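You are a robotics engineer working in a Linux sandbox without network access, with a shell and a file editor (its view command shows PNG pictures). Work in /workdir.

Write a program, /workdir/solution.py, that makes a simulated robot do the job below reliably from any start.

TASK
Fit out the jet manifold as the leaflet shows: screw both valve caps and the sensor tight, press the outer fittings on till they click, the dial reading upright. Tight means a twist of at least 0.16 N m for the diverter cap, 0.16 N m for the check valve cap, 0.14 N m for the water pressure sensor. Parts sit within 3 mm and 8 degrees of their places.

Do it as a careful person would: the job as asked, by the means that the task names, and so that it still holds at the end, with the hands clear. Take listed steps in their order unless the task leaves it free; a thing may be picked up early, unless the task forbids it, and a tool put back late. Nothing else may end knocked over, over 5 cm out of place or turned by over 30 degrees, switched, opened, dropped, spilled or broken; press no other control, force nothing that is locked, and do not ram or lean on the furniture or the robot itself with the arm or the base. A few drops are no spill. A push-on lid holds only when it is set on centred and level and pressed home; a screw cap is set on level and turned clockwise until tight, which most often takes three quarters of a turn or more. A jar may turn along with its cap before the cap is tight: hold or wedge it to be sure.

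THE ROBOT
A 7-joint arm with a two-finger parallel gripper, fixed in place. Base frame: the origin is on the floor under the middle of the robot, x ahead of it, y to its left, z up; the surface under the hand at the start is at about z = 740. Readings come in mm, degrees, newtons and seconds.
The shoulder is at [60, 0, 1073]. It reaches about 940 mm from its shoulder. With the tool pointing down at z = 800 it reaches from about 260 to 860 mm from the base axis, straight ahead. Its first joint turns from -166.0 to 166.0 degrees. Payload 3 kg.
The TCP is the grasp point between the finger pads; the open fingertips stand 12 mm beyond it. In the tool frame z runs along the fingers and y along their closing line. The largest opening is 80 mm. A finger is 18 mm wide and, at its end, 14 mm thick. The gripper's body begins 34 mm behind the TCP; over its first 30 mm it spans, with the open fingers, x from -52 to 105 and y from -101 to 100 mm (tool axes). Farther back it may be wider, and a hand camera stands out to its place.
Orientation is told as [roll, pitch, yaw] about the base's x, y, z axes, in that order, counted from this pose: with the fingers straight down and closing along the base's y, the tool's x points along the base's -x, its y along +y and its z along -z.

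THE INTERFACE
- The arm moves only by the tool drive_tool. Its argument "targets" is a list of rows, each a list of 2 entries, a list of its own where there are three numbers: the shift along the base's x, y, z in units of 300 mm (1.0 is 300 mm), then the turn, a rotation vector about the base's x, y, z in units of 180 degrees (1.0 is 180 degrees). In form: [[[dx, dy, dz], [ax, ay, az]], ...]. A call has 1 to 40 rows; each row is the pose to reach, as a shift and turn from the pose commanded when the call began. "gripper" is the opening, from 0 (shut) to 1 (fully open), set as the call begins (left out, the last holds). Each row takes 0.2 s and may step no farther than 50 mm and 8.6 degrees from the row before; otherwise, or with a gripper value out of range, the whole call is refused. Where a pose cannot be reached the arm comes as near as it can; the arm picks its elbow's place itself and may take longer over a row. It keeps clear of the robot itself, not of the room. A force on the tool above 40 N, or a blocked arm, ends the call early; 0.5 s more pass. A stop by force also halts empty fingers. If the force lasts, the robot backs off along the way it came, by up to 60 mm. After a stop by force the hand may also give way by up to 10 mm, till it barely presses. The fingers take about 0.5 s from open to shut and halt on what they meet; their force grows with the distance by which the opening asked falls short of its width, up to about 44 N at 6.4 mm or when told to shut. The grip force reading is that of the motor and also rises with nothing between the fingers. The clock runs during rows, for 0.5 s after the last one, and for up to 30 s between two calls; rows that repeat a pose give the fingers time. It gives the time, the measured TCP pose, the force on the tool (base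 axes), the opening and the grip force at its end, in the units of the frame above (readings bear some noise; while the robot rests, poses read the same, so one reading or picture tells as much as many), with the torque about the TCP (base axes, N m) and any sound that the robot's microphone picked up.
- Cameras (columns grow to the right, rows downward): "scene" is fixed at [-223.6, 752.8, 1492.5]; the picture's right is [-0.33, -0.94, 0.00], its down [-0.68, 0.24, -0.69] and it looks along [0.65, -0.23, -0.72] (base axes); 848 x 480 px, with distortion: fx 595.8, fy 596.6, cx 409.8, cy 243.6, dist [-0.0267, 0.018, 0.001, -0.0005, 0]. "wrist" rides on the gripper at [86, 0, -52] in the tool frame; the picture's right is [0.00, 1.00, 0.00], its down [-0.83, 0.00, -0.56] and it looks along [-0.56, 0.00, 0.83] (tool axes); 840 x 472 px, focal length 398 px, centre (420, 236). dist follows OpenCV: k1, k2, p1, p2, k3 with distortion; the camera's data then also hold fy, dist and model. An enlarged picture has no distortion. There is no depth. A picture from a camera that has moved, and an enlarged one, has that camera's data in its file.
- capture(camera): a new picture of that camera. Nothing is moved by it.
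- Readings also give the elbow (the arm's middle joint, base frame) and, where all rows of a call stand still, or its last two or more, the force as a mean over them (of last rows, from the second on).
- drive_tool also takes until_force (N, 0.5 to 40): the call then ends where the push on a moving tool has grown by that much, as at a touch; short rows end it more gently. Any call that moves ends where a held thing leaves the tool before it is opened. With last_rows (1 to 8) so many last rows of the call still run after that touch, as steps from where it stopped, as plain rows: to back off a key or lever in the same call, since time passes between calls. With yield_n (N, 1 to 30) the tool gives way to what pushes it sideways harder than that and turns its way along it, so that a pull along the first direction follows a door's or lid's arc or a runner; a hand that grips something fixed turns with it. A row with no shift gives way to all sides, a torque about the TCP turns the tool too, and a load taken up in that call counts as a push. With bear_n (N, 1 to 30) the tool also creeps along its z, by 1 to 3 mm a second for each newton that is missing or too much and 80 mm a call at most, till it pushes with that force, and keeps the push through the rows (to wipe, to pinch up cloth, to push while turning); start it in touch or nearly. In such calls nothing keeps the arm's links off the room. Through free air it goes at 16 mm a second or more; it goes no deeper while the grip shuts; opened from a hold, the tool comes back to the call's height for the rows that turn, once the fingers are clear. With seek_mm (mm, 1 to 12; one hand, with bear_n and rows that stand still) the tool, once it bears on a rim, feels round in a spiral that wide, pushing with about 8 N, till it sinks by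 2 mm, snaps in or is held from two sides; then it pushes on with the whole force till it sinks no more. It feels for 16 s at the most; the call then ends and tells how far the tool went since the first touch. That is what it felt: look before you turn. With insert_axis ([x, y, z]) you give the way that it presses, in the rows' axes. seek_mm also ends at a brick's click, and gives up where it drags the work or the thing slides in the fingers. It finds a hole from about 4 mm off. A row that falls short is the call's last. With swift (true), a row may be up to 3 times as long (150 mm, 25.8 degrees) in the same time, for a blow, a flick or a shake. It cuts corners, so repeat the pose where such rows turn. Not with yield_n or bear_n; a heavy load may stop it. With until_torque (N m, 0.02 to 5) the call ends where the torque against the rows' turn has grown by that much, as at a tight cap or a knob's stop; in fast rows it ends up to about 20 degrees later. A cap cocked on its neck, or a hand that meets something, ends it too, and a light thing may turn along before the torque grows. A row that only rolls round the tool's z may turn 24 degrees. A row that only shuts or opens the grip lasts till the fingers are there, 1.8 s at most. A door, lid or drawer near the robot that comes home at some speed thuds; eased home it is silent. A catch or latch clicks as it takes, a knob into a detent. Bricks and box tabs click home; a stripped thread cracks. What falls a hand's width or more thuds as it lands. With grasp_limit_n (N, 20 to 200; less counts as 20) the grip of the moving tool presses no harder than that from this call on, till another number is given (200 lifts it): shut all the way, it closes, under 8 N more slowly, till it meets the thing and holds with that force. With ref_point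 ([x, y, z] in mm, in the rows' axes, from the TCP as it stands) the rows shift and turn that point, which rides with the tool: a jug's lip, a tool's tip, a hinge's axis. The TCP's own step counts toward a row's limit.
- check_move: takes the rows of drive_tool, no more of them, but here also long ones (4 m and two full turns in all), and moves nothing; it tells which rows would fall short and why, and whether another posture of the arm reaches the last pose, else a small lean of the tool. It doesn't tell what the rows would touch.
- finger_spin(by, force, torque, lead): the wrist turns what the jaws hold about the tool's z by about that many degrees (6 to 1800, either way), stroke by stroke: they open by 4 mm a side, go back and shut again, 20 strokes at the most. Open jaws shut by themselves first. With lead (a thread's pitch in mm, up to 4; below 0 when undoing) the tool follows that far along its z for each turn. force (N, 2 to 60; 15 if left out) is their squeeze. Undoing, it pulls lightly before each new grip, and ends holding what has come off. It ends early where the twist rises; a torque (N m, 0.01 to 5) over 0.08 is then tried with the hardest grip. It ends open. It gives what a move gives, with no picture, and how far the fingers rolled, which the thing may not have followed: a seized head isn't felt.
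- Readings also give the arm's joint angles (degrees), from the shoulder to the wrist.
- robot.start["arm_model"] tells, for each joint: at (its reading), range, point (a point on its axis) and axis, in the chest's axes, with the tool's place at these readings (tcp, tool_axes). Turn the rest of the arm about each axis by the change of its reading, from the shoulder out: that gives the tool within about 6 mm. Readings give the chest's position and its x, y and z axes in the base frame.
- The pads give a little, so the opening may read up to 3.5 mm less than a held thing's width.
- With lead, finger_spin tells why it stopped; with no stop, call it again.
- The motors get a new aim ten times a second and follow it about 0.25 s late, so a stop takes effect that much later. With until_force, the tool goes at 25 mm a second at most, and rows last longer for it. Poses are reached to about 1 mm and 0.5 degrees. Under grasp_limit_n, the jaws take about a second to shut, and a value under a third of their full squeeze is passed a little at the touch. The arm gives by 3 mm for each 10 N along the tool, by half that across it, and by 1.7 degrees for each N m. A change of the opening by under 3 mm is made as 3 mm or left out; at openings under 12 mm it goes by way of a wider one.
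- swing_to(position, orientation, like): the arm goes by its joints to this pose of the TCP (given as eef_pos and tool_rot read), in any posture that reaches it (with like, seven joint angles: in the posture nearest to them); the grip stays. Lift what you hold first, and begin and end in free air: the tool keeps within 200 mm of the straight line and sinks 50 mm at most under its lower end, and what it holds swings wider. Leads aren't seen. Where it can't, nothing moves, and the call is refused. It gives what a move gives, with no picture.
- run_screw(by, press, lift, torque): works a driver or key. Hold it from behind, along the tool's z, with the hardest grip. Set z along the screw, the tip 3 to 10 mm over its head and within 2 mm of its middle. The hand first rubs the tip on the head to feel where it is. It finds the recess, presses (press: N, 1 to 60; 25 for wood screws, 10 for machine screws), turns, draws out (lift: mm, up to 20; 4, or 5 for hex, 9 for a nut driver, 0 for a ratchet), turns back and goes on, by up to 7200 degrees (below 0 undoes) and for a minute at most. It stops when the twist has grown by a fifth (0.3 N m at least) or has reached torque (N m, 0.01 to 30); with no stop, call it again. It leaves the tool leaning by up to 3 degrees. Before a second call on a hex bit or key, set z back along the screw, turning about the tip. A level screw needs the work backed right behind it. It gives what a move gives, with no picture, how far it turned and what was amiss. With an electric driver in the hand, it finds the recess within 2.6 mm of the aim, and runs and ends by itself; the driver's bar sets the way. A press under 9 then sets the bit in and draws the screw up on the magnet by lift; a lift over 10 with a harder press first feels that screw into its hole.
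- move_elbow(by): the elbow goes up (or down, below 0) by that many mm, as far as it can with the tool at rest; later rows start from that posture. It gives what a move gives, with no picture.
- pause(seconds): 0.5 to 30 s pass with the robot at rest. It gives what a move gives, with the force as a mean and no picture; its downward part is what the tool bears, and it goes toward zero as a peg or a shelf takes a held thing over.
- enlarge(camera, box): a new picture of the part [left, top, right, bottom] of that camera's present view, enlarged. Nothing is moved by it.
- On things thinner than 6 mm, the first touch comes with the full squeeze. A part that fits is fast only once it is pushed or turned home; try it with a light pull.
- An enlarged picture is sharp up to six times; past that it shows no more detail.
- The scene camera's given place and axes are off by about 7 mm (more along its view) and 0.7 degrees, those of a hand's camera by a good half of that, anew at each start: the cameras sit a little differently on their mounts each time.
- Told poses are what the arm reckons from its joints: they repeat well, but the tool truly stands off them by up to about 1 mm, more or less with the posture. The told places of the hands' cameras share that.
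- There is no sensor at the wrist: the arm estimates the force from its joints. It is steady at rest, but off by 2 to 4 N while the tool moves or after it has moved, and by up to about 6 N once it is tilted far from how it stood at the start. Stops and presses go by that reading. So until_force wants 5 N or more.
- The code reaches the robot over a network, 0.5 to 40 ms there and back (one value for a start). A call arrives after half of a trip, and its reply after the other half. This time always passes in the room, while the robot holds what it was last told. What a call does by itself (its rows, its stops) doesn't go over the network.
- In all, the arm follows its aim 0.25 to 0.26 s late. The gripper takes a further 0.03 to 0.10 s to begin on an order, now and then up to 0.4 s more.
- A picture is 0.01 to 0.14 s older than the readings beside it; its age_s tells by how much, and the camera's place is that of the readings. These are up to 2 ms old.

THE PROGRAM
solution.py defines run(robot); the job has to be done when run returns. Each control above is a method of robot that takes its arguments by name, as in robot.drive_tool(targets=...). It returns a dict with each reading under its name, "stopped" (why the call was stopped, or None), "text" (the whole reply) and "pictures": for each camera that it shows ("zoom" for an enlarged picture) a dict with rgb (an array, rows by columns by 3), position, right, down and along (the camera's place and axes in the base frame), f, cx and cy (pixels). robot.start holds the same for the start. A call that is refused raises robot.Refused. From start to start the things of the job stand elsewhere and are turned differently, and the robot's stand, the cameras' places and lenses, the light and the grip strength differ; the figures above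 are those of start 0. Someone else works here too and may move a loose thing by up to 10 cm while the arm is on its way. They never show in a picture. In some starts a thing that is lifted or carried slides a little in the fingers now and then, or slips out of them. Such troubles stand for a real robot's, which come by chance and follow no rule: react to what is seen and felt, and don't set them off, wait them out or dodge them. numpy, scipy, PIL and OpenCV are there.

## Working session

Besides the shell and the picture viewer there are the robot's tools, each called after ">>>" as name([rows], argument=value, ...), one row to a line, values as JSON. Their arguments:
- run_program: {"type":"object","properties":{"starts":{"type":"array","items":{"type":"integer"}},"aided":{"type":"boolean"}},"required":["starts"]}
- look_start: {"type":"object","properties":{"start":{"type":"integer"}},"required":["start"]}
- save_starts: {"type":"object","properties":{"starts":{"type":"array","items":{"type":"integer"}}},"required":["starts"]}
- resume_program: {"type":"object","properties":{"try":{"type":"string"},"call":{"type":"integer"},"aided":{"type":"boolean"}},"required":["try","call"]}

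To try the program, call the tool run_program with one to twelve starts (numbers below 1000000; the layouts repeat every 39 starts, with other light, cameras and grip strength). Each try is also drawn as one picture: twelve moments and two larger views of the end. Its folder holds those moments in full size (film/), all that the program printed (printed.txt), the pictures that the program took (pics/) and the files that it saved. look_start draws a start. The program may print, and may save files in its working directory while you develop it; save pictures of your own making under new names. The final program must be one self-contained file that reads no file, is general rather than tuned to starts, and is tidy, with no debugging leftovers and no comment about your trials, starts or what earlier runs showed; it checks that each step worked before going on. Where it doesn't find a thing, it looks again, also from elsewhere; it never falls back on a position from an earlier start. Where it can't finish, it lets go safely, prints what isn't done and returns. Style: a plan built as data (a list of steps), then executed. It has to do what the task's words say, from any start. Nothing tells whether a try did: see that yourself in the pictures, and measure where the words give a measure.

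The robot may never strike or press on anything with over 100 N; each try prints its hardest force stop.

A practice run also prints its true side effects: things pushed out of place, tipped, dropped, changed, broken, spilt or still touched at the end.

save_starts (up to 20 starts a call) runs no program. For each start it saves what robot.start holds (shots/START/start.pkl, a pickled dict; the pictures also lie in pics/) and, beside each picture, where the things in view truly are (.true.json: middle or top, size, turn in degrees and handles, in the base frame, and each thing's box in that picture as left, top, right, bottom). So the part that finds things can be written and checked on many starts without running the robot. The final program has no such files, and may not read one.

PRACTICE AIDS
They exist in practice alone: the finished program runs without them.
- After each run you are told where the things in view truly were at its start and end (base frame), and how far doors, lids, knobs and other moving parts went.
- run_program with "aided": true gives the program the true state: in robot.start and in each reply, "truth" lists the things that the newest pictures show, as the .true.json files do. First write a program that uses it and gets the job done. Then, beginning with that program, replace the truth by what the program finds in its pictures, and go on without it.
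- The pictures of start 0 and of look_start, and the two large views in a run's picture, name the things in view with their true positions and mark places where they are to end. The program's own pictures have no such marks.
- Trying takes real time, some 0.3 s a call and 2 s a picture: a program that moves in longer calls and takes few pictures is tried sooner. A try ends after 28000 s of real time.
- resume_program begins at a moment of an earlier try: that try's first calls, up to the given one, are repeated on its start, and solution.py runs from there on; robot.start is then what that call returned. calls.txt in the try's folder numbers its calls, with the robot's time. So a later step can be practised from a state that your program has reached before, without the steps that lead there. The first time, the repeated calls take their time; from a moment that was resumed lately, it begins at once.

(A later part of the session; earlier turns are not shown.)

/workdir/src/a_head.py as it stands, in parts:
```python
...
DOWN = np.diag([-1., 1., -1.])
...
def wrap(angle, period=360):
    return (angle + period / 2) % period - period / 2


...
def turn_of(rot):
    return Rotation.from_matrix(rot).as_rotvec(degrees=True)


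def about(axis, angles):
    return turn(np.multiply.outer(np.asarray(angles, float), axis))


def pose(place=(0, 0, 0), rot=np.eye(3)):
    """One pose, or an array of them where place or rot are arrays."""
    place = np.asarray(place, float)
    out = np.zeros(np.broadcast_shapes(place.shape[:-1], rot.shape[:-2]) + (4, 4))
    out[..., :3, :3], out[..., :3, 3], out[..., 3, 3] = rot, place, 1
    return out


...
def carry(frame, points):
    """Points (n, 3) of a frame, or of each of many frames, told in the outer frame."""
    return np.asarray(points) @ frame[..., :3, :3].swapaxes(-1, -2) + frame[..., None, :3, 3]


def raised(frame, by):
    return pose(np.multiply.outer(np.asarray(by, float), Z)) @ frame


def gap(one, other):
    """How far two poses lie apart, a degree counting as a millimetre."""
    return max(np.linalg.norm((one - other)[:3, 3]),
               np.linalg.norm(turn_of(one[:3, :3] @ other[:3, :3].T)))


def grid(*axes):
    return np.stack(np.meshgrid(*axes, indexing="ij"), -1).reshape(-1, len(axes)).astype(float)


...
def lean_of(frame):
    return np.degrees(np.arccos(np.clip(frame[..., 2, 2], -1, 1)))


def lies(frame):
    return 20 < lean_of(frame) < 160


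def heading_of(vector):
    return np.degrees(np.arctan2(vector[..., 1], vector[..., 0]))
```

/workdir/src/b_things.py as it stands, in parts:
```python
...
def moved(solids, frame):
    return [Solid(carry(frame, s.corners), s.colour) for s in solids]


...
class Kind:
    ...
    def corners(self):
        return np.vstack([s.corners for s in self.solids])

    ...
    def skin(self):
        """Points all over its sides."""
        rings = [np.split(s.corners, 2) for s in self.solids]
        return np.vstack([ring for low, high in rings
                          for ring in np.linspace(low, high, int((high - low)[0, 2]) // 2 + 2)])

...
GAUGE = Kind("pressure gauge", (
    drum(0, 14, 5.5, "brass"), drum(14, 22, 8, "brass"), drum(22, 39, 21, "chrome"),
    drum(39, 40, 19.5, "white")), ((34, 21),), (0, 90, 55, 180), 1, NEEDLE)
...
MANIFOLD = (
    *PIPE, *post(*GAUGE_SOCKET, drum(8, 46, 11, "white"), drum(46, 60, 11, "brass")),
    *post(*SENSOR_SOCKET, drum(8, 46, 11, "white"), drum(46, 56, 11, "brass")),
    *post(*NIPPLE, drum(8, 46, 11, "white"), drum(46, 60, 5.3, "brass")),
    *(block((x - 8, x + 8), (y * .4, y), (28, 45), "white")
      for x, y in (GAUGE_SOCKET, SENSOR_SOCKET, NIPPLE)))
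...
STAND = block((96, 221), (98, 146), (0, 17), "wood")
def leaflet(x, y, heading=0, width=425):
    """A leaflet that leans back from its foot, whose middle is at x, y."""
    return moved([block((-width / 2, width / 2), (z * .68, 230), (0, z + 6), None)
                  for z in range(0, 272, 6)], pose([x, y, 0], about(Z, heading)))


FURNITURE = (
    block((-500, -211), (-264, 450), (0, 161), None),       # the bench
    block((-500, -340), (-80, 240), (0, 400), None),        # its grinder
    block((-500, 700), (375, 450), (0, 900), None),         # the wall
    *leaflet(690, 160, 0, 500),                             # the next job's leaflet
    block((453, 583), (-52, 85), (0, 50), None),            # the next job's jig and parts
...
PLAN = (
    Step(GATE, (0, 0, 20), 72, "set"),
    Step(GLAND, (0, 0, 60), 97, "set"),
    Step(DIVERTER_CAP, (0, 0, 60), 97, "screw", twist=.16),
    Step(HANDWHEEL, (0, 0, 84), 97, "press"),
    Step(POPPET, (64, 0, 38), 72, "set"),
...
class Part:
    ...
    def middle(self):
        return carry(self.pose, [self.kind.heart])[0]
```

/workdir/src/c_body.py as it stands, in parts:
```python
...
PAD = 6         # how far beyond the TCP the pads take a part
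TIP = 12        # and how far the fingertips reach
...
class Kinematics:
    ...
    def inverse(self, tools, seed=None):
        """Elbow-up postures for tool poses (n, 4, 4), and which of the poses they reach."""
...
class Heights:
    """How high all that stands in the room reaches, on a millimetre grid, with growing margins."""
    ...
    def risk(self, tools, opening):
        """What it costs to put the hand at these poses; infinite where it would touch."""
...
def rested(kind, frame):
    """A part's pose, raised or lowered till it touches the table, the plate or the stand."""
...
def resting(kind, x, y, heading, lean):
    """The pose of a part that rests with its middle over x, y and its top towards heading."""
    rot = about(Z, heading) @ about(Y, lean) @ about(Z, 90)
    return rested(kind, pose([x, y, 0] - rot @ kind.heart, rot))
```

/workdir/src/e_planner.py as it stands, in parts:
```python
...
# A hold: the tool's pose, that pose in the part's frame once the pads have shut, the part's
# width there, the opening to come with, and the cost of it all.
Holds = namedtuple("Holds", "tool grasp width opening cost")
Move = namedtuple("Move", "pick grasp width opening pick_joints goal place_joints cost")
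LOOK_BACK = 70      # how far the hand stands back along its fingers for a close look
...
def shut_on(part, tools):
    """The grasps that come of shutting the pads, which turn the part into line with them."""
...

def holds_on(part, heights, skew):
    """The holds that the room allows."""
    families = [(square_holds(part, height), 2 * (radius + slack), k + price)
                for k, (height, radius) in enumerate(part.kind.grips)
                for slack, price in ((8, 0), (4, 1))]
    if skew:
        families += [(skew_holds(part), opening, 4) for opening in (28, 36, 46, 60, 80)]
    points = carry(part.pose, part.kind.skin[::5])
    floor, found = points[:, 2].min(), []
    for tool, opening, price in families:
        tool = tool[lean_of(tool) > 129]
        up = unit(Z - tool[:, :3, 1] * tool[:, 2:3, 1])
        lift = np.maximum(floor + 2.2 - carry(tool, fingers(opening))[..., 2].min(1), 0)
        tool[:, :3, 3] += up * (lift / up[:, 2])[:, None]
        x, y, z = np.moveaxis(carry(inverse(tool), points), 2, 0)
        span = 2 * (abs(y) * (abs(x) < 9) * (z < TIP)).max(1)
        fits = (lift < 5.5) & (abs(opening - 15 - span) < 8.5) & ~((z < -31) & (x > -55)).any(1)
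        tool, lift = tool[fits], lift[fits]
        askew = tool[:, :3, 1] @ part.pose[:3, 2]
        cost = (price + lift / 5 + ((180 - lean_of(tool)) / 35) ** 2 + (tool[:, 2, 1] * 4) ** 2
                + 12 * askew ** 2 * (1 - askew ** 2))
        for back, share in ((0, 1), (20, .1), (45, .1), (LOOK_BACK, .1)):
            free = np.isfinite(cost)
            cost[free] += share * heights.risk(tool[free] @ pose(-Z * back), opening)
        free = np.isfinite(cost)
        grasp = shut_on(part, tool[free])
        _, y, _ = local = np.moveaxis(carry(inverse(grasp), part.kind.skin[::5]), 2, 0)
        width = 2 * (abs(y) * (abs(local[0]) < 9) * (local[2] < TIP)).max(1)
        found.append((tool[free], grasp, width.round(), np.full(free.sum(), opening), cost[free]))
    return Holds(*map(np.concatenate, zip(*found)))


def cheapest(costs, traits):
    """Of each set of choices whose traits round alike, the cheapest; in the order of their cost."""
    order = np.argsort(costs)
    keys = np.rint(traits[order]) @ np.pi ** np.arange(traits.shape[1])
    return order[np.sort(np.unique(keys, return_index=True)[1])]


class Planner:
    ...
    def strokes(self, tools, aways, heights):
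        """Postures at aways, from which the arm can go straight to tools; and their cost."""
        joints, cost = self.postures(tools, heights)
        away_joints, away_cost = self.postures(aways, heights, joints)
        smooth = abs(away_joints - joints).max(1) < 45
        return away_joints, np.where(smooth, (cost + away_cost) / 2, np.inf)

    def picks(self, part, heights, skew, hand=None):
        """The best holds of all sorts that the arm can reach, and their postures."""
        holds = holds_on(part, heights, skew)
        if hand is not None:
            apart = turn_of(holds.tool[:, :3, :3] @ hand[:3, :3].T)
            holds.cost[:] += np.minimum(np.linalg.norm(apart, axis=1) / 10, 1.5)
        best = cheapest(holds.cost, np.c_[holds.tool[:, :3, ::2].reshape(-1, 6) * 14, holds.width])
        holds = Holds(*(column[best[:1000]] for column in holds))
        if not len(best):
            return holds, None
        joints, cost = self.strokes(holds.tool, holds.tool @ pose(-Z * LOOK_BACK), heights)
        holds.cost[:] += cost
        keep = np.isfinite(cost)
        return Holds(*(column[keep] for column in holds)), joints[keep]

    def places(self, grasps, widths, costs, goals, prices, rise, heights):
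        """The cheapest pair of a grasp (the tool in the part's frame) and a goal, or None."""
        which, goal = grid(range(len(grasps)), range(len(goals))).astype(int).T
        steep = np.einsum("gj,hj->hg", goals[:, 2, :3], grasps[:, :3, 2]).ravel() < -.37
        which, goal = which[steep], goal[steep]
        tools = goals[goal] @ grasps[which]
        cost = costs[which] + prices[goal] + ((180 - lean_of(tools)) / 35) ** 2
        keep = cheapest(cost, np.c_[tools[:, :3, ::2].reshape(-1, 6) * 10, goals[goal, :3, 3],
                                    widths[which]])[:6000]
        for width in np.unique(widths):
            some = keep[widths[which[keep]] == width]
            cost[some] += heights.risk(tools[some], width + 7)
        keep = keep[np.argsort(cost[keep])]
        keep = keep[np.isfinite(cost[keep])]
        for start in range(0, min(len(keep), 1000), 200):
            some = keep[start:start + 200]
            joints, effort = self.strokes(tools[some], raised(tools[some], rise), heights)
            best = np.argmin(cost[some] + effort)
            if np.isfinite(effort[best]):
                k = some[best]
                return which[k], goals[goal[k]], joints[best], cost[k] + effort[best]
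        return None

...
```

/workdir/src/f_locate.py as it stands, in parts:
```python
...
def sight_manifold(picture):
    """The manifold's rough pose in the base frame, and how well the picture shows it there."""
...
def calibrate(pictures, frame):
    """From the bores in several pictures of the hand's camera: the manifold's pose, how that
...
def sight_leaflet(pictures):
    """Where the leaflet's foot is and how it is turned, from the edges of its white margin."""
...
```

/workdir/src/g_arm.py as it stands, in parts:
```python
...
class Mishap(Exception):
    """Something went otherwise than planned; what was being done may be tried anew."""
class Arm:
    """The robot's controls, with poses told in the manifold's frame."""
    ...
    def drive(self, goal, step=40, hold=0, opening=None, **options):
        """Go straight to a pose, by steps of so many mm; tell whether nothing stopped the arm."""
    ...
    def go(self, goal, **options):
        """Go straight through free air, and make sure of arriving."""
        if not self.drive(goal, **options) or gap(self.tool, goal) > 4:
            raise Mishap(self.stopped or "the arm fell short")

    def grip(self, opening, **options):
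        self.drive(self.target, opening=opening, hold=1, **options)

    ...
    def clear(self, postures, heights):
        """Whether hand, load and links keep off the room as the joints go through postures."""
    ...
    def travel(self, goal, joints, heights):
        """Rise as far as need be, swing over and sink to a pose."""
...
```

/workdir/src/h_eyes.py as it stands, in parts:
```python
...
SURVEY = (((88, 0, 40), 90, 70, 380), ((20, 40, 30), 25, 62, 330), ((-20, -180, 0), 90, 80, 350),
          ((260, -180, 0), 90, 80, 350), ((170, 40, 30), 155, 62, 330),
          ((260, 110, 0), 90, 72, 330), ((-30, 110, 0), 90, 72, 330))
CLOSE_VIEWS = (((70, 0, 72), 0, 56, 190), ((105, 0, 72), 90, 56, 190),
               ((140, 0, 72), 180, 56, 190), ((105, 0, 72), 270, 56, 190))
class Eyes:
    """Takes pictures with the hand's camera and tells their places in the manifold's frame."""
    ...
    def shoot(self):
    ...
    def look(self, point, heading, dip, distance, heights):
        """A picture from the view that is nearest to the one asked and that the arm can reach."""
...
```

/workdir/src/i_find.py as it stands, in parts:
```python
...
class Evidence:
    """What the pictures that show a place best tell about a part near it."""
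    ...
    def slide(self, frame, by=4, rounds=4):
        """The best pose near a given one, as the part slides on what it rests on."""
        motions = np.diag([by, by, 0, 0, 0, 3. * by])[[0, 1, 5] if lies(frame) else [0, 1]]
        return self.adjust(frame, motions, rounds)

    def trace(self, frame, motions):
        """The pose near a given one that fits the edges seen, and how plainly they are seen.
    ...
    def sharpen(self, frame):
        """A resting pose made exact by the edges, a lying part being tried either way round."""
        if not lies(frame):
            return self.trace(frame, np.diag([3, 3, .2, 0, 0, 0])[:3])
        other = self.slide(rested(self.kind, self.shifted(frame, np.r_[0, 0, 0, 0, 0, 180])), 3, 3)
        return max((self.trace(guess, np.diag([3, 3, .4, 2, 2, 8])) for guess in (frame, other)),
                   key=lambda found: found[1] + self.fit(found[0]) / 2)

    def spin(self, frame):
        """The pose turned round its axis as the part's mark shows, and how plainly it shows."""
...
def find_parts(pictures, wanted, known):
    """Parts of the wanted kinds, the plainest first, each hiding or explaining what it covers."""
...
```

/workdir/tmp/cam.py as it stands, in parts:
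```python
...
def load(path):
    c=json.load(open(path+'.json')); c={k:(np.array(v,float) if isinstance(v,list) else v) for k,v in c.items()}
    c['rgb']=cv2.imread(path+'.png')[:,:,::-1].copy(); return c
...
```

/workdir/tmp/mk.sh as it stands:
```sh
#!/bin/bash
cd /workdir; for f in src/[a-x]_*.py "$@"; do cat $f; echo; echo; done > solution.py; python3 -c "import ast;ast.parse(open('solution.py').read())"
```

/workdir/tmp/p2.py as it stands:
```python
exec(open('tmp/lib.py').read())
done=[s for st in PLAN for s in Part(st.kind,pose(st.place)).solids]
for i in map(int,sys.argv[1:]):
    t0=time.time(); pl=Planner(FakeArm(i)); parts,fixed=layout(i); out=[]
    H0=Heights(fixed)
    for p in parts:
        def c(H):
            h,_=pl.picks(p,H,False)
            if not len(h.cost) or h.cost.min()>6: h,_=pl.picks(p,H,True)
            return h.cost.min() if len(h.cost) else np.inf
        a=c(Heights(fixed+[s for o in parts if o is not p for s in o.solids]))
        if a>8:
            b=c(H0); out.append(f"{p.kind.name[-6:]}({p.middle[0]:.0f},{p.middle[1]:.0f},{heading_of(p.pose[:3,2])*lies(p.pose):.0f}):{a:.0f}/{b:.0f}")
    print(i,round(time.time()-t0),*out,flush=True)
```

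```bash
cd /workdir
python3 - <<'E'
s=open('src/e_planner.py').read()
old=s[s.index("        _, y, _ = local"):s.index("    return Holds(*map(np.concatenate")]
new='''        inner, outer = (spans(grasp, skin, edge) for edge in (-2, 2))
        found.append((tool[free], grasp, inner.round(), np.full(free.sum(), opening),
                      cost[free] + np.minimum(outer - inner, 4)))
'''
s=s.replace(old,new)
old=s[s.index("        x, y, z = np.moveaxis(carry(inverse(tool), points), 2, 0)"):s.index("        tool, lift = tool[fits], lift[fits]")]
new='''        fits = (lift < 5.5) & (abs(opening - 15 - spans(tool, points)) < 8.5)
'''
s=s.replace(old,new)
s=s.replace('''    points = carry(part.pose, part.kind.skin[::5])
''','''    skin = part.kind.skin[::5]
    points = carry(part.pose, skin)
''')
s=s.replace('''def holds_on''','''def spans(tools, points, edge=0):
    """How wide pads, grown by edge, must open round these points; 100 where the palm is in the way."""
    x, y, z = np.moveaxis(carry(inverse(tools), points), 2, 0)
    return 2 * np.where((z < -31) & (x > -55), 50, abs(y) * (abs(x) < 9 + edge) * (z < TIP + edge)).max(1)


def holds_on''')
open('src/e_planner.py','w').write(s)
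E
cat > src/k_fitter.py <<'E'
# ---------------------------------------------------------------- doing the job

HOVER = 12          # how far above its entry a part is checked before it goes in
THREAD = 6          # how far above its home a screwed part rests before it is turned


class Fitter:
    """Knows where the parts are, and carries out steps."""

    def __init__(self, robot):
        self.arm = Arm(robot)
        self.planner = Planner(self.arm)
        self.eyes = Eyes(self.arm, self.planner)
        self.leaflet = leaflet(85, 150, width=560)      # wherever it may be, till it is seen
        self.parts, self.held, self.grasp = [], None, None

    # what is known

    def others(self, *but):
        return [*self.leaflet, *(s for part in self.parts if part not in but for s in part.solids)]

    def heights(self, *but):
        return Heights([STAND, *self.others(*but)])

    def evidence(self, pictures, part):
        return Evidence(pictures, part.kind, part.middle,
                        [*MANIFOLD, *FURNITURE, *self.others(part)])

    def loose(self):
        return [part for part in self.parts if not part.fitted]

    # looking

    def survey(self, views):
        heights = self.heights()
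        return [self.eyes.look(*view, heights) for view in views]

    def find_all(self):
        """Find the manifold, the leaflet and the parts."""
        self.arm.frame, _ = sight_manifold(self.eyes.scene)
        pictures = self.survey(SURVEY[:1])
        self.arm.frame, _ = sight_manifold(pictures[0])
        pictures += self.survey(SURVEY[1:] + CLOSE_VIEWS)
        self.arm.frame, self.eyes.mount, misfit = calibrate(pictures, self.arm.frame)
        pictures = [self.eyes.place(picture) for picture in pictures]
        place, _ = sight_leaflet([pictures[k] for k in (0, 1, 4, 5, 6)])
        self.leaflet = leaflet(*place)
        self.take_stock(pictures)

    def take_stock(self, pictures):
        """Find anew all the parts that are not yet fitted."""
        self.parts = [part for part in self.parts if part.fitted]
        wanted = [step.kind for step in PLAN[len(self.parts):]]
        self.parts += find_parts(pictures, wanted, [*MANIFOLD, *FURNITURE, *self.others()])

    def look_closely(self, part):
        """Make a loose part's pose exact by a picture from where the hand is."""
        picture = self.eyes.shoot()
        evidence = self.evidence([picture], part)
        frame, plain = evidence.sharpen(evidence.slide(part.pose, 2, 2))
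        self.note("look", part, frame, plain, evidence.fit(frame))
        if plain < .25 or evidence.fit(frame) < .1:
            raise Mishap(f"the {part.kind.name} is not where it was")
        part.pose = frame
        return picture

    def note(self, *args):
        pass

    # taking and putting down

    def take(self, part, plan):
        """Pick a part up as plan(hand) says, and tell the move."""
        move = plan(None)
        for _ in range(3):
            if move is None:
                break
            before = part.pose
            self.arm.grip(move.opening)
            self.arm.travel(move.pick @ pose(-Z * LOOK_BACK), move.pick_joints, self.heights())
            picture = self.look_closely(part)
            pick = part.pose @ inverse(before) @ move.pick
            if gap(pick, move.pick) < 5 and np.isfinite(
                    self.heights(part).risk(pick[None], move.opening)[0]):
                self.shut(part, pick, move.width, picture)
                return move
            move = plan(self.arm.tool)
        raise Mishap(f"found no way to take the {part.kind.name}")

    def shut(self, part, pick, width, picture):
        """Reach for a part, see just how it lies between the fingers, and shut them."""
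        self.arm.go(pick @ pose(-Z * 35))
        self.arm.go(pick, step=5, until_force=10)
        evidence = self.evidence([picture, self.eyes.shoot()], part)
        turns = 3 * lies(part.pose)
        part.pose, plain = evidence.trace(part.pose, np.diag([1, 1, 1, turns, turns, turns]))
        self.note("reach", part, part.pose, plain, evidence.fit(part.pose))
        if part.kind.mark:
            frame, plain = evidence.spin(part.pose)
            self.note("spin", part, frame, plain, 0)
            part.pose = frame if plain > .12 else part.pose
        self.held, self.grasp = part, shut_on(part, self.arm.tool[None])[0]
        self.arm.load = carry(inverse(self.grasp), part.kind.corners[::3])
        self.arm.grip(0)
        self.note("shut", part, part.pose, self.arm.width, width)
        if abs(self.arm.width + 1.3 - width) > 4:
            raise Mishap(f"the fingers missed the {part.kind.name}")

    def bring(self, goal, joints, rise):
        """Carry the held part to above a goal, and see how it is held there."""
        part, width = self.held, self.arm.width
        self.arm.go(raised(self.arm.target, 20), step=10)
        self.arm.travel(raised(goal @ self.grasp, rise), joints, self.heights(part))
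        picture = self.eyes.shoot()
        tool = self.arm.tool
        part.pose = tool @ inverse(self.grasp)
        evidence = self.evidence([picture], part)
        motions = np.diag([1, .3, 1, .5, 3, .5]) @ np.kron(np.eye(2), tool[:3, :3].T)
        frame, plain = evidence.trace(part.pose, motions)
        self.note("hover", part, frame, plain, evidence.fit(frame))
        if self.arm.width < width - 3:
            raise Mishap(f"the {part.kind.name} slipped out")

    def foot(self):
        return (self.arm.tool @ inverse(self.grasp))[2, 3]

    def let_go(self):
        """Take the load off the hand, open it and rise clear."""
        part = self.held
        part.pose = self.arm.tool @ inverse(self.grasp)
        self.arm.drive(self.arm.tool)
        self.arm.grip(self.arm.width + 8.5)
        self.held, self.arm.load = None, self.arm.load[:0]
        self.arm.go(raised(self.arm.target, 45), step=15)

    def free_spots(self, part):
        """Places on the table with much room round them, the best first."""
        heights = self.heights(part)
        room = cv2.distanceTransform(np.uint8(heights.maps[0] < 20), cv2.DIST_L2, 3)
        spots = grid(range(-100, 400, 10), range(-340, -100, 10))
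        columns, rows = np.int32(spots - heights.CORNER).T
        reach = np.linalg.norm(spots - inverse(self.arm.frame)[:2, 3], axis=1)
        merit = np.minimum(room[rows, columns], 125) - np.maximum(abs(reach - 530) - 50, 0) / 2
        merit -= np.linalg.norm(spots - part.middle[:2], axis=1) / 25
        return spots[cheapest(-merit, spots / 80)[:3]]

    def staging(self, part, hand=None):
        """The best move that leaves a part with room round it, upright where that can be done."""
        kind, heights = part.kind, self.heights(part)
        spins = pose(rot=about(Z, range(0, 360, 30)))
        for skew in (False, True):
            holds = self.planner.picks(part, heights, skew, hand)
            if holds is None or not skew and holds.cost.min() > 6:
                continue
            for spot in self.free_spots(part):
                rests = [(resting(kind, *spot, heading, lean), min(lean, 90) / 15 + lean // 120 * 4)
                         for lean in {0, *kind.rests} if lean_of(part.pose) + 20 > lean
                         for heading in range(0, 360, 30 if lean % 180 else 360)]
                goals = np.concatenate([frame @ spins for frame, _ in rests])
                prices = np.repeat([price for _, price in rests], len(spins))
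                if move := self.planner.move(holds, goals, prices, 30, heights):
                    return move
        return None

    def shift(self, part):
        """Move a part to a free spot; first the one that is most in the way, if need be."""
        if self.staging(part) is None:
            near = [other for other in self.loose()
                    if 0 < np.linalg.norm(other.middle - part.middle) < 160]
            near.sort(key=lambda other: np.linalg.norm(other.middle - part.middle) + 200 * (
                self.planner.picks(part, self.heights(part, other), True) is None))
            part = next((other for other in near if self.staging(other)), part)
        move = self.take(part, lambda hand: self.staging(part, hand))
        self.bring(move.goal, move.place_joints, 30)
        self.arm.go(raised(move.goal @ self.grasp, 6))
        self.arm.drive(raised(move.goal @ self.grasp, -3), step=1.5, until_force=5)
        self.note("down", part, self.arm.tool @ inverse(self.grasp), self.foot() - move.goal[2, 3], 0)
        self.let_go()
        part.pose = rested(part.kind, part.pose)

    # fitting

    def seating(self, step, part, hand=None):
        """The best move that brings a part to its place, or None."""
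        heights = self.heights(part)
        drops = {"set": (0, 2.5, 5, 8), "screw": (THREAD,), "press": (0,)}[step.how]
        spins, drops = grid(range(0, 360, 15), drops).T
        prices = (drops - drops.min()) / 2.5
        if step.kind.folds:
            prices += (spins % (360 / step.kind.folds) > 0) * (np.inf if step.kind is GAUGE else 4)
        holds = self.planner.picks(part, heights, False, hand)
        return holds and self.planner.move(holds, raised(pose(step.place, about(Z, spins)), drops),
                                           prices, step.entry - step.place[2] + HOVER, heights)

    def choose(self, step):
        """A part for a step that can be brought straight to its place, shifted first if need be."""
        for limit in (9, 12, 30, 30, 30):
            parts = [part for part in self.loose() if part.kind is step.kind]
            if not parts:
                raise Mishap(f"the {step.kind.name} is not to be seen")
            costs = [move.cost if (move := self.seating(step, part)) else np.inf for part in parts]
            self.note("choose", step.kind.name, np.round(costs, 1))
            if min(costs) < limit:
                return parts[np.argmin(costs)]
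            self.shift(parts[np.argmin(costs)])
        raise Mishap(f"found no way to bring the {step.kind.name} to its place")

    def put_in(self, step):
        """Take a part and lower it into its place."""
        part = self.choose(step)
        move = self.take(part, lambda hand: self.seating(step, part, hand))
        self.bring(move.goal, move.place_joints, step.entry - step.place[2] + HOVER)
        goal = move.goal @ self.grasp
        self.arm.go(raised(goal, step.entry + 4 - move.goal[2, 3]))
        self.rest = self.arm.force
        self.note("entry", part, self.arm.tool @ inverse(self.grasp), 0, 0)
        self.arm.drive(raised(goal, -1.5), step=2.5, until_force=7)
        self.note("touch", part, self.arm.tool @ inverse(self.grasp), self.foot(), move.goal[2, 3])
        if step.how == "press":
            self.press(goal)
        elif self.foot() > move.goal[2, 3] + 3:
            raise Mishap(f"the {step.kind.name} did not go in")
        self.let_go()
        return part

    def press(self, goal):
        """Push the held part down, a little at a time, till it clicks."""
        self.arm.heard = ""
        depth = self.arm.tool[2, 3] - goal[2, 3]
        while "snap" not in self.arm.heard:
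            depth -= 3
            if not self.arm.drive(raised(goal, depth), step=1.5) or (
                    self.arm.force - self.rest)[2] > 32 or depth < -14:
                raise Mishap(f"the {self.held.kind.name} did not click")
            self.note("push", round(depth, 1), round(self.foot(), 1), (self.arm.force - self.rest).round())

    def screw(self, step, part):
        """Turn a part that rests on its thread clockwise, stroke by stroke, till it is tight."""
        height, radius = step.kind.grips[0]
        heights, opening = self.heights(part), 2 * radius + 12
        angles = np.arange(0, 360, 10)
        tools = pose(np.add(step.place, Z * (height + PAD)), about(Z, angles) @ DOWN)
        joints, cost = self.planner.strokes(tools, raised(tools, 45), heights)
        cost += heights.risk(tools, opening + 3)
        options = []
        for first, count in grid(range(36), range(3, 10)).astype(int):
            some = (first - np.arange(count + 1)) % 36
            if np.ptp(joints[some, 6]) < 120:
                options.append((cost[some].max() + 20 / count, first, count * 10))
        _, first, stroke = min(options)
        self.note("stroke", first * 10, stroke, round(_, 1))
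        self.arm.grip(opening)
        self.arm.travel(raised(tools[first], 45), joints[first], self.heights())
        for turned in range(0, 1500, stroke):
            start = raised(tools[first], max(THREAD - turned / 120, 0))
            self.arm.go(start, **({} if turned else dict(step=5, until_force=10)))
            reply = self.arm.robot.finger_spin(by=int(stroke), force=15, torque=1.6 * step.twist, lead=3)
            self.arm.note(reply)
            self.arm.aim = self.arm.measured
            self.note("spun", part, reply)
            if "rose to the torque" in reply["text"]:
                break
        else:
            raise Mishap(f"the {step.kind.name} did not get tight")
        self.arm.go(raised(self.arm.target, 45), step=15)

    def inspect(self, step, part):
        """Look at a part in its place; tell how high above its home it is."""
        picture = self.eyes.look(part.middle, 90 if step.place[1] <= 0 else 270, 56, 160, self.heights())
        self.note("inspect", part, picture)

    def fit(self, step):
        part = self.put_in(step)
        if step.how == "screw":
            self.screw(step, part)
        part.pose = pose(step.place, about(Z, heading_of(part.pose[:3, 0])))
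        self.inspect(step, part)
        part.fitted = True

    def recover(self):
        """Let go of what is held, and see anew where everything is."""
        if self.held:
            self.let_go()
        self.arm.go(raised(self.arm.tool, 50))
        self.arm.grip(80)
        self.take_stock(self.survey(SURVEY))

    def clear_ahead(self):
        """Shift the parts that those fitted before them would hem in."""
        for part in self.loose():
            turn_at = max(k for k, step in enumerate(PLAN) if step.kind is part.kind)
            fitted = [s for step in PLAN[:turn_at] for s in moved(step.kind.solids, pose(step.place))]
            holds = self.planner.picks(part, Heights([STAND, *self.leaflet, *fitted]), False)
            if holds is None or holds.cost.min() > 6:
                self.shift(part)


def run(robot, fitter=None):
    fitter = fitter or Fitter(robot)
    fitter.find_all()
    try:
        fitter.clear_ahead()
    except Mishap as mishap:
        fitter.note("MISHAP", mishap)
        fitter.recover()
    for step in PLAN:
        for _ in range(3):
            try:
                fitter.fit(step)
                break
            except Mishap as mishap:
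                fitter.note("MISHAP", mishap)
                fitter.recover()
        else:
            print("not done:", step.kind.name)
            return
E
python3 - <<'E'
s=open('/workdir/src/e_planner.py').read()
s=s.replace('Holds = namedtuple("Holds", "tool grasp width opening cost")','Holds = namedtuple("Holds", "tool grasp width opening joints cost")')
s=s.replace("# width there, the opening to come with, and the cost of it all.","# width there, the opening to come with, the posture to look from, and the cost of it all.")
s=s.replace("    return Holds(*map(np.concatenate, zip(*found)))","    return map(np.concatenate, zip(*found))")
s=s.replace('''    """The holds that the room allows."""''','''    """Tool poses, grasps, widths, openings and costs of the holds that the room allows."""''')
a=s.index('    def picks(')
s=s[:a]+'''    def picks(self, part, heights, skew, hand=None):
        """The best holds of all sorts that the arm can reach, or None."""
        tools, grasps, widths, openings, cost = holds_on(part, heights, skew)
        if not len(cost):
            return None
        if hand is not None:
            apart = turn_of(tools[:, :3, :3] @ hand[:3, :3].T)
            cost += np.minimum(np.linalg.norm(apart, axis=1) / 10, 1.5)
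        best = cheapest(cost, np.c_[tools[:, :3, ::2].reshape(-1, 6) * 14, widths])[:1000]
        joints, effort = self.strokes(tools[best], tools[best] @ pose(-Z * LOOK_BACK), heights)
        free = np.isfinite(effort)
        best = best[free]
        return Holds(tools[best], grasps[best], widths[best], openings[best], joints[free],
                     cost[best] + effort[free]) if len(best) else None

    def move(self, holds, goals, prices, rise, heights):
        """The cheapest pair of a hold and a goal that is come to from rise above it, or None."""
        hold, goal = np.nonzero((holds.grasp[:, :3, 2] @ goals[:, 2, :3].T < -.37) & (prices < np.inf))
        tools = goals[goal] @ holds.grasp[hold]
        cost = holds.cost[hold] + prices[goal] + ((180 - lean_of(tools)) / 35) ** 2
        keep = cheapest(cost, np.c_[tools[:, :3, ::2].reshape(-1, 6) * 10, goals[goal, :3, 3],
                                    holds.width[hold] / 3])[:6000]
        for width in np.unique(holds.width):
            some = keep[holds.width[hold[keep]] == width]
            cost[some] += heights.risk(tools[some], width + 7)
        keep = keep[np.argsort(cost[keep])]
        keep = keep[np.isfinite(cost[keep])]
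        for start in range(0, min(len(keep), 1000), 200):
            some = keep[start:start + 200]
            joints, effort = self.strokes(tools[some], raised(tools[some], rise), heights)
            best = np.argmin(cost[some] + effort)
            if np.isfinite(effort[best]):
                k = some[best]
                return Move(*(column[hold[k]] for column in holds[:5]), goals[goal[k]],
                            joints[best], cost[k] + effort[best])
        return None
'''
open('/workdir/src/e_planner.py','w').write(s)
s=open('/workdir/src/i_find.py').read()
import re
s=re.sub(r"        print\(part.kind.name.*DEBUG else 0\n","",s)
open('/workdir/src/i_find.py','w').write(s)
E
cat > dev/log.py <<'E'
import pickle, time, re, traceback
KINDS={s.kind.name:s.kind for s in PLAN}
LOG=open('log.txt','w')
class Tap:
    def __init__(s,robot): s.r=robot; s.start=robot.start; s.Refused=robot.Refused; s.truth=robot.start.get('truth',[]); s.time=0; s.n=0; s.pics=0; s.seen={}; s.fitter=None
    def __getattr__(s,name):
        def call(**k):
            o=getattr(s.r,name)(**k); s.n+=1; s.time=o.get('time',s.time); s.pics+=name=='capture'
            if o.get('truth'): s.truth=o['truth']
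            if o.get('heard') or (o.get('stopped') and 'until_force' not in k): say(s,'  !',name,o.get('heard'),o.get('stopped'))
            return o
        return call
def say(tap,*a): print(f'{tap.n} {tap.time:.0f}s p{tap.pics}',*a,file=LOG,flush=True)
def f1(v): return '('+' '.join(f'{x:.1f}' for x in v)+')'
class Logged(Fitter):
    def true(s,part,frame):
        T=s.arm.robot.truth; T=T.get('things',[]) if isinstance(T,dict) else T
        c=carry(frame,[Z*part.kind.length/2])[0]; L=[(carry(inverse(s.arm.frame),[t['centre']])[0],t) for t in T if t['name']==part.kind.name and 'centre' in t]
        if not L: return 'unseen'
        p,t=min(L,key=lambda x:np.linalg.norm(x[0]-c)); R=s.arm.tool[:3,:3]
        out=f"err{f1((p-c)@R)} tilt {t['tilt']}/{lean_of(frame):.0f}"
        if part.kind.folds and t['tilt']<20: out+=f" spin {wrap(t['yaw']-heading_of((s.arm.frame@frame)[:3,0]),360/part.kind.folds):.0f}"
        return out
    def note(s,what,*a):
        tap=s.arm.robot
        if what=='spun': return say(tap,what,s.true(a[0],a[0].pose),f'z {s.arm.tool[2,3]:.1f}',re.sub(r'\s+',' ',' '.join(l for l in a[1]['text'].split('\n') if not re.match(r'(time|eef|tool_rot|wrist_f|ft_|grip_|joint|elbow|chest|truth)',l)))[:200])
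        if what=='inspect': return say(tap,what,a[0].kind.name,s.true(a[0],a[0].pose))
        if a and isinstance(a[0],Part):
            part,frame=a[:2]; R=s.arm.tool[:3,:3]; d=(Part(part.kind,frame).middle-part.middle)@R; w=turn_of(frame[:3,:3]@part.pose[:3,:3].T)@R
            return say(tap,what,part.kind.name[-8:],f'at{f1(Part(part.kind,frame).middle)} hand {180-lean_of(s.arm.tool):.0f} moved{f1(d)}{f1(w)}',s.true(part,frame),*[f'{x:.2f}' for x in a[2:]])
        say(tap,what,*a)
real_run=run
def run(robot):
    tap=Tap(robot); fitter=Logged(tap); t=time.process_time()
    try: real_run(tap,fitter)
    except Exception: print(traceback.format_exc()[-700:]); say(tap,traceback.format_exc())
    print('fitted',sum(p.fitted for p in fitter.parts),'cpu',round(time.process_time()-t))
E
tmp/mk.sh dev/log.py
```

```text
(no output)
```

>>> run_program(starts=[8,14,22], aided=true)

```text
start 8: the program ran to its end; ended at 1086 s after 746 calls; force stops 0; side effects: none; picture: runs/020_start8/film.png
truly, at the start (base frame, mm): diverter gate middle [383.0, 158.0, 778.0], turned -148.0 degrees; stem gland middle [654.0, 234.0, 751.0], turned 53.0 degrees; check valve poppet middle [527.0, 235.0, 763.0], turned 11.0 degrees; coil spring middle [783.0, 21.0, 759.0], turned 158.0 degrees; diverter cap middle [650.0, -181.0, 748.0], turned -134.0 degrees; valve handwheel middle [570.0, 13.0, 752.0], turned -80.0 degrees; check valve cap middle [558.0, 144.0, 755.0], turned -123.0 degrees; hose barb middle [433.0, 31.0, 751.0], turned 65.0 degrees; hose barb middle [448.0, -143.0, 751.0], turned 74.0 degrees; hose barb middle [539.0, -257.0, 751.0], turned -132.0 degrees; blanking stopper middle [421.0, -67.0, 752.0], turned 84.0 degrees; pressure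 gauge middle [803.0, 155.0, 760.0], turned -32.0 degrees; water pressure sensor middle [531.0, -99.0, 755.0], turned -149.0 degrees; drain cap middle [750.0, -291.0, 750.0], turned 112.0 degrees; small capacitor middle [545.0, -347.0, 772.0], turned -90.0 degrees
truly, at the end (base frame, mm): stem gland middle [665.0, 86.0, 811.0], turned 8.0 degrees; diverter cap middle [665.0, 86.0, 808.0], turned 108.0 degrees; valve handwheel middle [666.0, 87.0, 836.0], turned -135.0 degrees; check valve cap middle [665.0, 22.0, 815.0], turned 180.0 degrees; hose barb middle [665.0, -22.0, 824.0], turned 151.0 degrees; hose barb middle [665.0, -124.0, 824.0], turned -150.0 degrees; hose barb middle [665.0, -56.0, 824.0], turned -150.0 degrees; blanking stopper middle [665.0, -90.0, 816.0], turned -150.0 degrees; pressure gauge middle [466.0, 156.0, 760.0], turned -151.0 degrees; water pressure sensor middle [531.0, -99.0, 755.0], turned -149.0 degrees; drain cap middle [750.0, -291.0, 750.0], turned 112.0 degrees; manifold leaflet middle [944.0, 18.0, 873.0], turned -90.0 degrees; gauge stand middle [787.0, -72.0, 748.0], turned -90.0 degrees
truly, parts that move: bench grinder wheels turns from 0 (shut) to 180 (open) degrees: 0 at the start, 0 to 0 on the way, 0 at the end
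solution.py:1410: RuntimeWarning: invalid value encountered in multiply
  prices += (spins % (360 / step.kind.folds) > 0) * (np.inf if step.kind is GAUGE else 4)
not done: pressure gauge
fitted 11 cpu 80

start 14: the program ran to its end; ended at 1239 s after 896 calls; force stops 0; side effects: none; picture: runs/020_start14/film.png
truly, at the start (base frame, mm): diverter gate middle [471.0, 168.0, 778.0], turned -117.0 degrees; stem gland middle [783.0, 220.0, 751.0], turned 114.0 degrees; check valve poppet middle [596.0, 163.0, 763.0], turned -31.0 degrees; coil spring middle [856.0, 240.0, 759.0], turned 119.0 degrees; diverter cap middle [644.0, -164.0, 748.0], turned -54.0 degrees; valve handwheel middle [618.0, 76.0, 752.0], turned -70.0 degrees; check valve cap middle [842.0, 84.0, 755.0], turned 14.0 degrees; hose barb middle [559.0, -124.0, 751.0], turned 12.0 degrees; hose barb middle [551.0, 275.0, 751.0], turned 166.0 degrees; hose barb middle [829.0, -139.0, 751.0], turned 157.0 degrees; blanking stopper middle [451.0, -86.0, 752.0], turned 171.0 degrees; pressure gauge middle [543.0, -39.0, 760.0], turned 136.0 degrees; water pressure sensor middle [748.0, -174.0, 755.0], turned 141.0 degrees; drain cap middle [462.0, -146.0, 750.0], turned 56.0 degrees
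truly, at the end (base frame, mm): stem gland middle [715.0, 136.0, 811.0], turned -51.0 degrees; diverter cap middle [715.0, 136.0, 808.0], turned -21.0 degrees; valve handwheel middle [715.0, 136.0, 836.0], turned -91.0 degrees; check valve cap middle [715.0, 72.0, 815.0], turned 136.0 degrees; hose barb middle [715.0, 28.0, 824.0], turned -149.0 degrees; hose barb middle [516.0, 207.0, 751.0], turned -149.0 degrees; hose barb middle [715.0, -6.0, 824.0], turned -150.0 degrees; blanking stopper middle [715.0, -40.0, 816.0], turned 151.0 degrees; pressure gauge middle [543.0, -39.0, 760.0], turned 136.0 degrees; water pressure sensor middle [748.0, -174.0, 755.0], turned 141.0 degrees; drain cap middle [462.0, -146.0, 750.0], turned 56.0 degrees; gauge stand middle [837.0, -22.0, 748.0], turned -90.0 degrees; manifold leaflet middle [984.0, 0.0, 873.0], turned -90.0 degrees
truly, parts that move: bench grinder switch turns from -7 (shut) to 7 (open) degrees: -7 at the start, -7 to -7 on the way, -7 at the end
not done: hose barb
fitted 10 cpu 102

start 22: the program ran to its end; ended at 181 s after 122 calls; force stops 0; side effects: none; picture: runs/020_start22/film.png
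truly, at the start (base frame, mm): diverter gate middle [779.0, 105.0, 778.0], turned -58.0 degrees; stem gland middle [435.0, 228.0, 751.0], turned 149.0 degrees; check valve poppet middle [674.0, 240.0, 763.0], turned 30.0 degrees; coil spring middle [627.0, 223.0, 759.0], turned 15.0 degrees; diverter cap middle [618.0, -130.0, 748.0], turned -96.0 degrees; valve handwheel middle [745.0, 272.0, 752.0], turned 148.0 degrees; check valve cap middle [525.0, 11.0, 755.0], turned 123.0 degrees; hose barb middle [784.0, -141.0, 751.0], turned 11.0 degrees; hose barb middle [689.0, -167.0, 751.0], turned 8.0 degrees; hose barb middle [450.0, 113.0, 751.0], turned 57.0 degrees; blanking stopper middle [550.0, -61.0, 752.0], turned 108.0 degrees; pressure gauge middle [743.0, 205.0, 760.0], turned 3.0 degrees; water pressure sensor middle [767.0, -223.0, 755.0], turned -154.0 degrees; drain cap middle [420.0, -56.0, 750.0], turned 149.0 degrees; bench grinder switch middle [673.0, 630.0, 928.0], turned to -7.0 degrees (shut -7.0, open 7.0); bench grinder wheels middle [748.0, 630.0, 1025.0], turned to 0.0 degrees (shut 0.0, open 180.0)
truly, at the end (base frame, mm): diverter gate middle [665.0, 136.0, 798.0], turned 90.0 degrees; stem gland middle [435.0, 228.0, 751.0], turned 149.0 degrees; check valve poppet middle [674.0, 240.0, 763.0], turned 30.0 degrees; coil spring middle [627.0, 223.0, 759.0], turned 15.0 degrees; diverter cap middle [618.0, -130.0, 748.0], turned -96.0 degrees; valve handwheel middle [745.0, 272.0, 752.0], turned 148.0 degrees; check valve cap middle [525.0, 11.0, 755.0], turned 123.0 degrees; hose barb middle [784.0, -141.0, 751.0], turned 11.0 degrees; hose barb middle [689.0, -167.0, 751.0], turned 8.0 degrees; hose barb middle [450.0, 113.0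, 751.0], turned 57.0 degrees; blanking stopper middle [550.0, -61.0, 752.0], turned 108.0 degrees; pressure gauge middle [743.0, 205.0, 760.0], turned 3.0 degrees; water pressure sensor middle [767.0, -223.0, 755.0], turned -154.0 degrees; drain cap middle [420.0, -56.0, 750.0], turned 149.0 degrees; manifold leaflet middle [944.0, 68.0, 873.0], turned -90.0 degrees; gauge stand middle [787.0, -22.0, 748.0], turned -90.0 degrees
truly, parts that move: bench grinder switch turns from -7 (shut) to 7 (open) degrees: -7 at the start, -7 to -7 on the way, -7 at the end; bench grinder wheels turns from 0 (shut) to 180 (open) degrees: 0 at the start, 0 to 0 on the way, 0 at the end
not done: diverter gate
fitted 0 cpu 54
```

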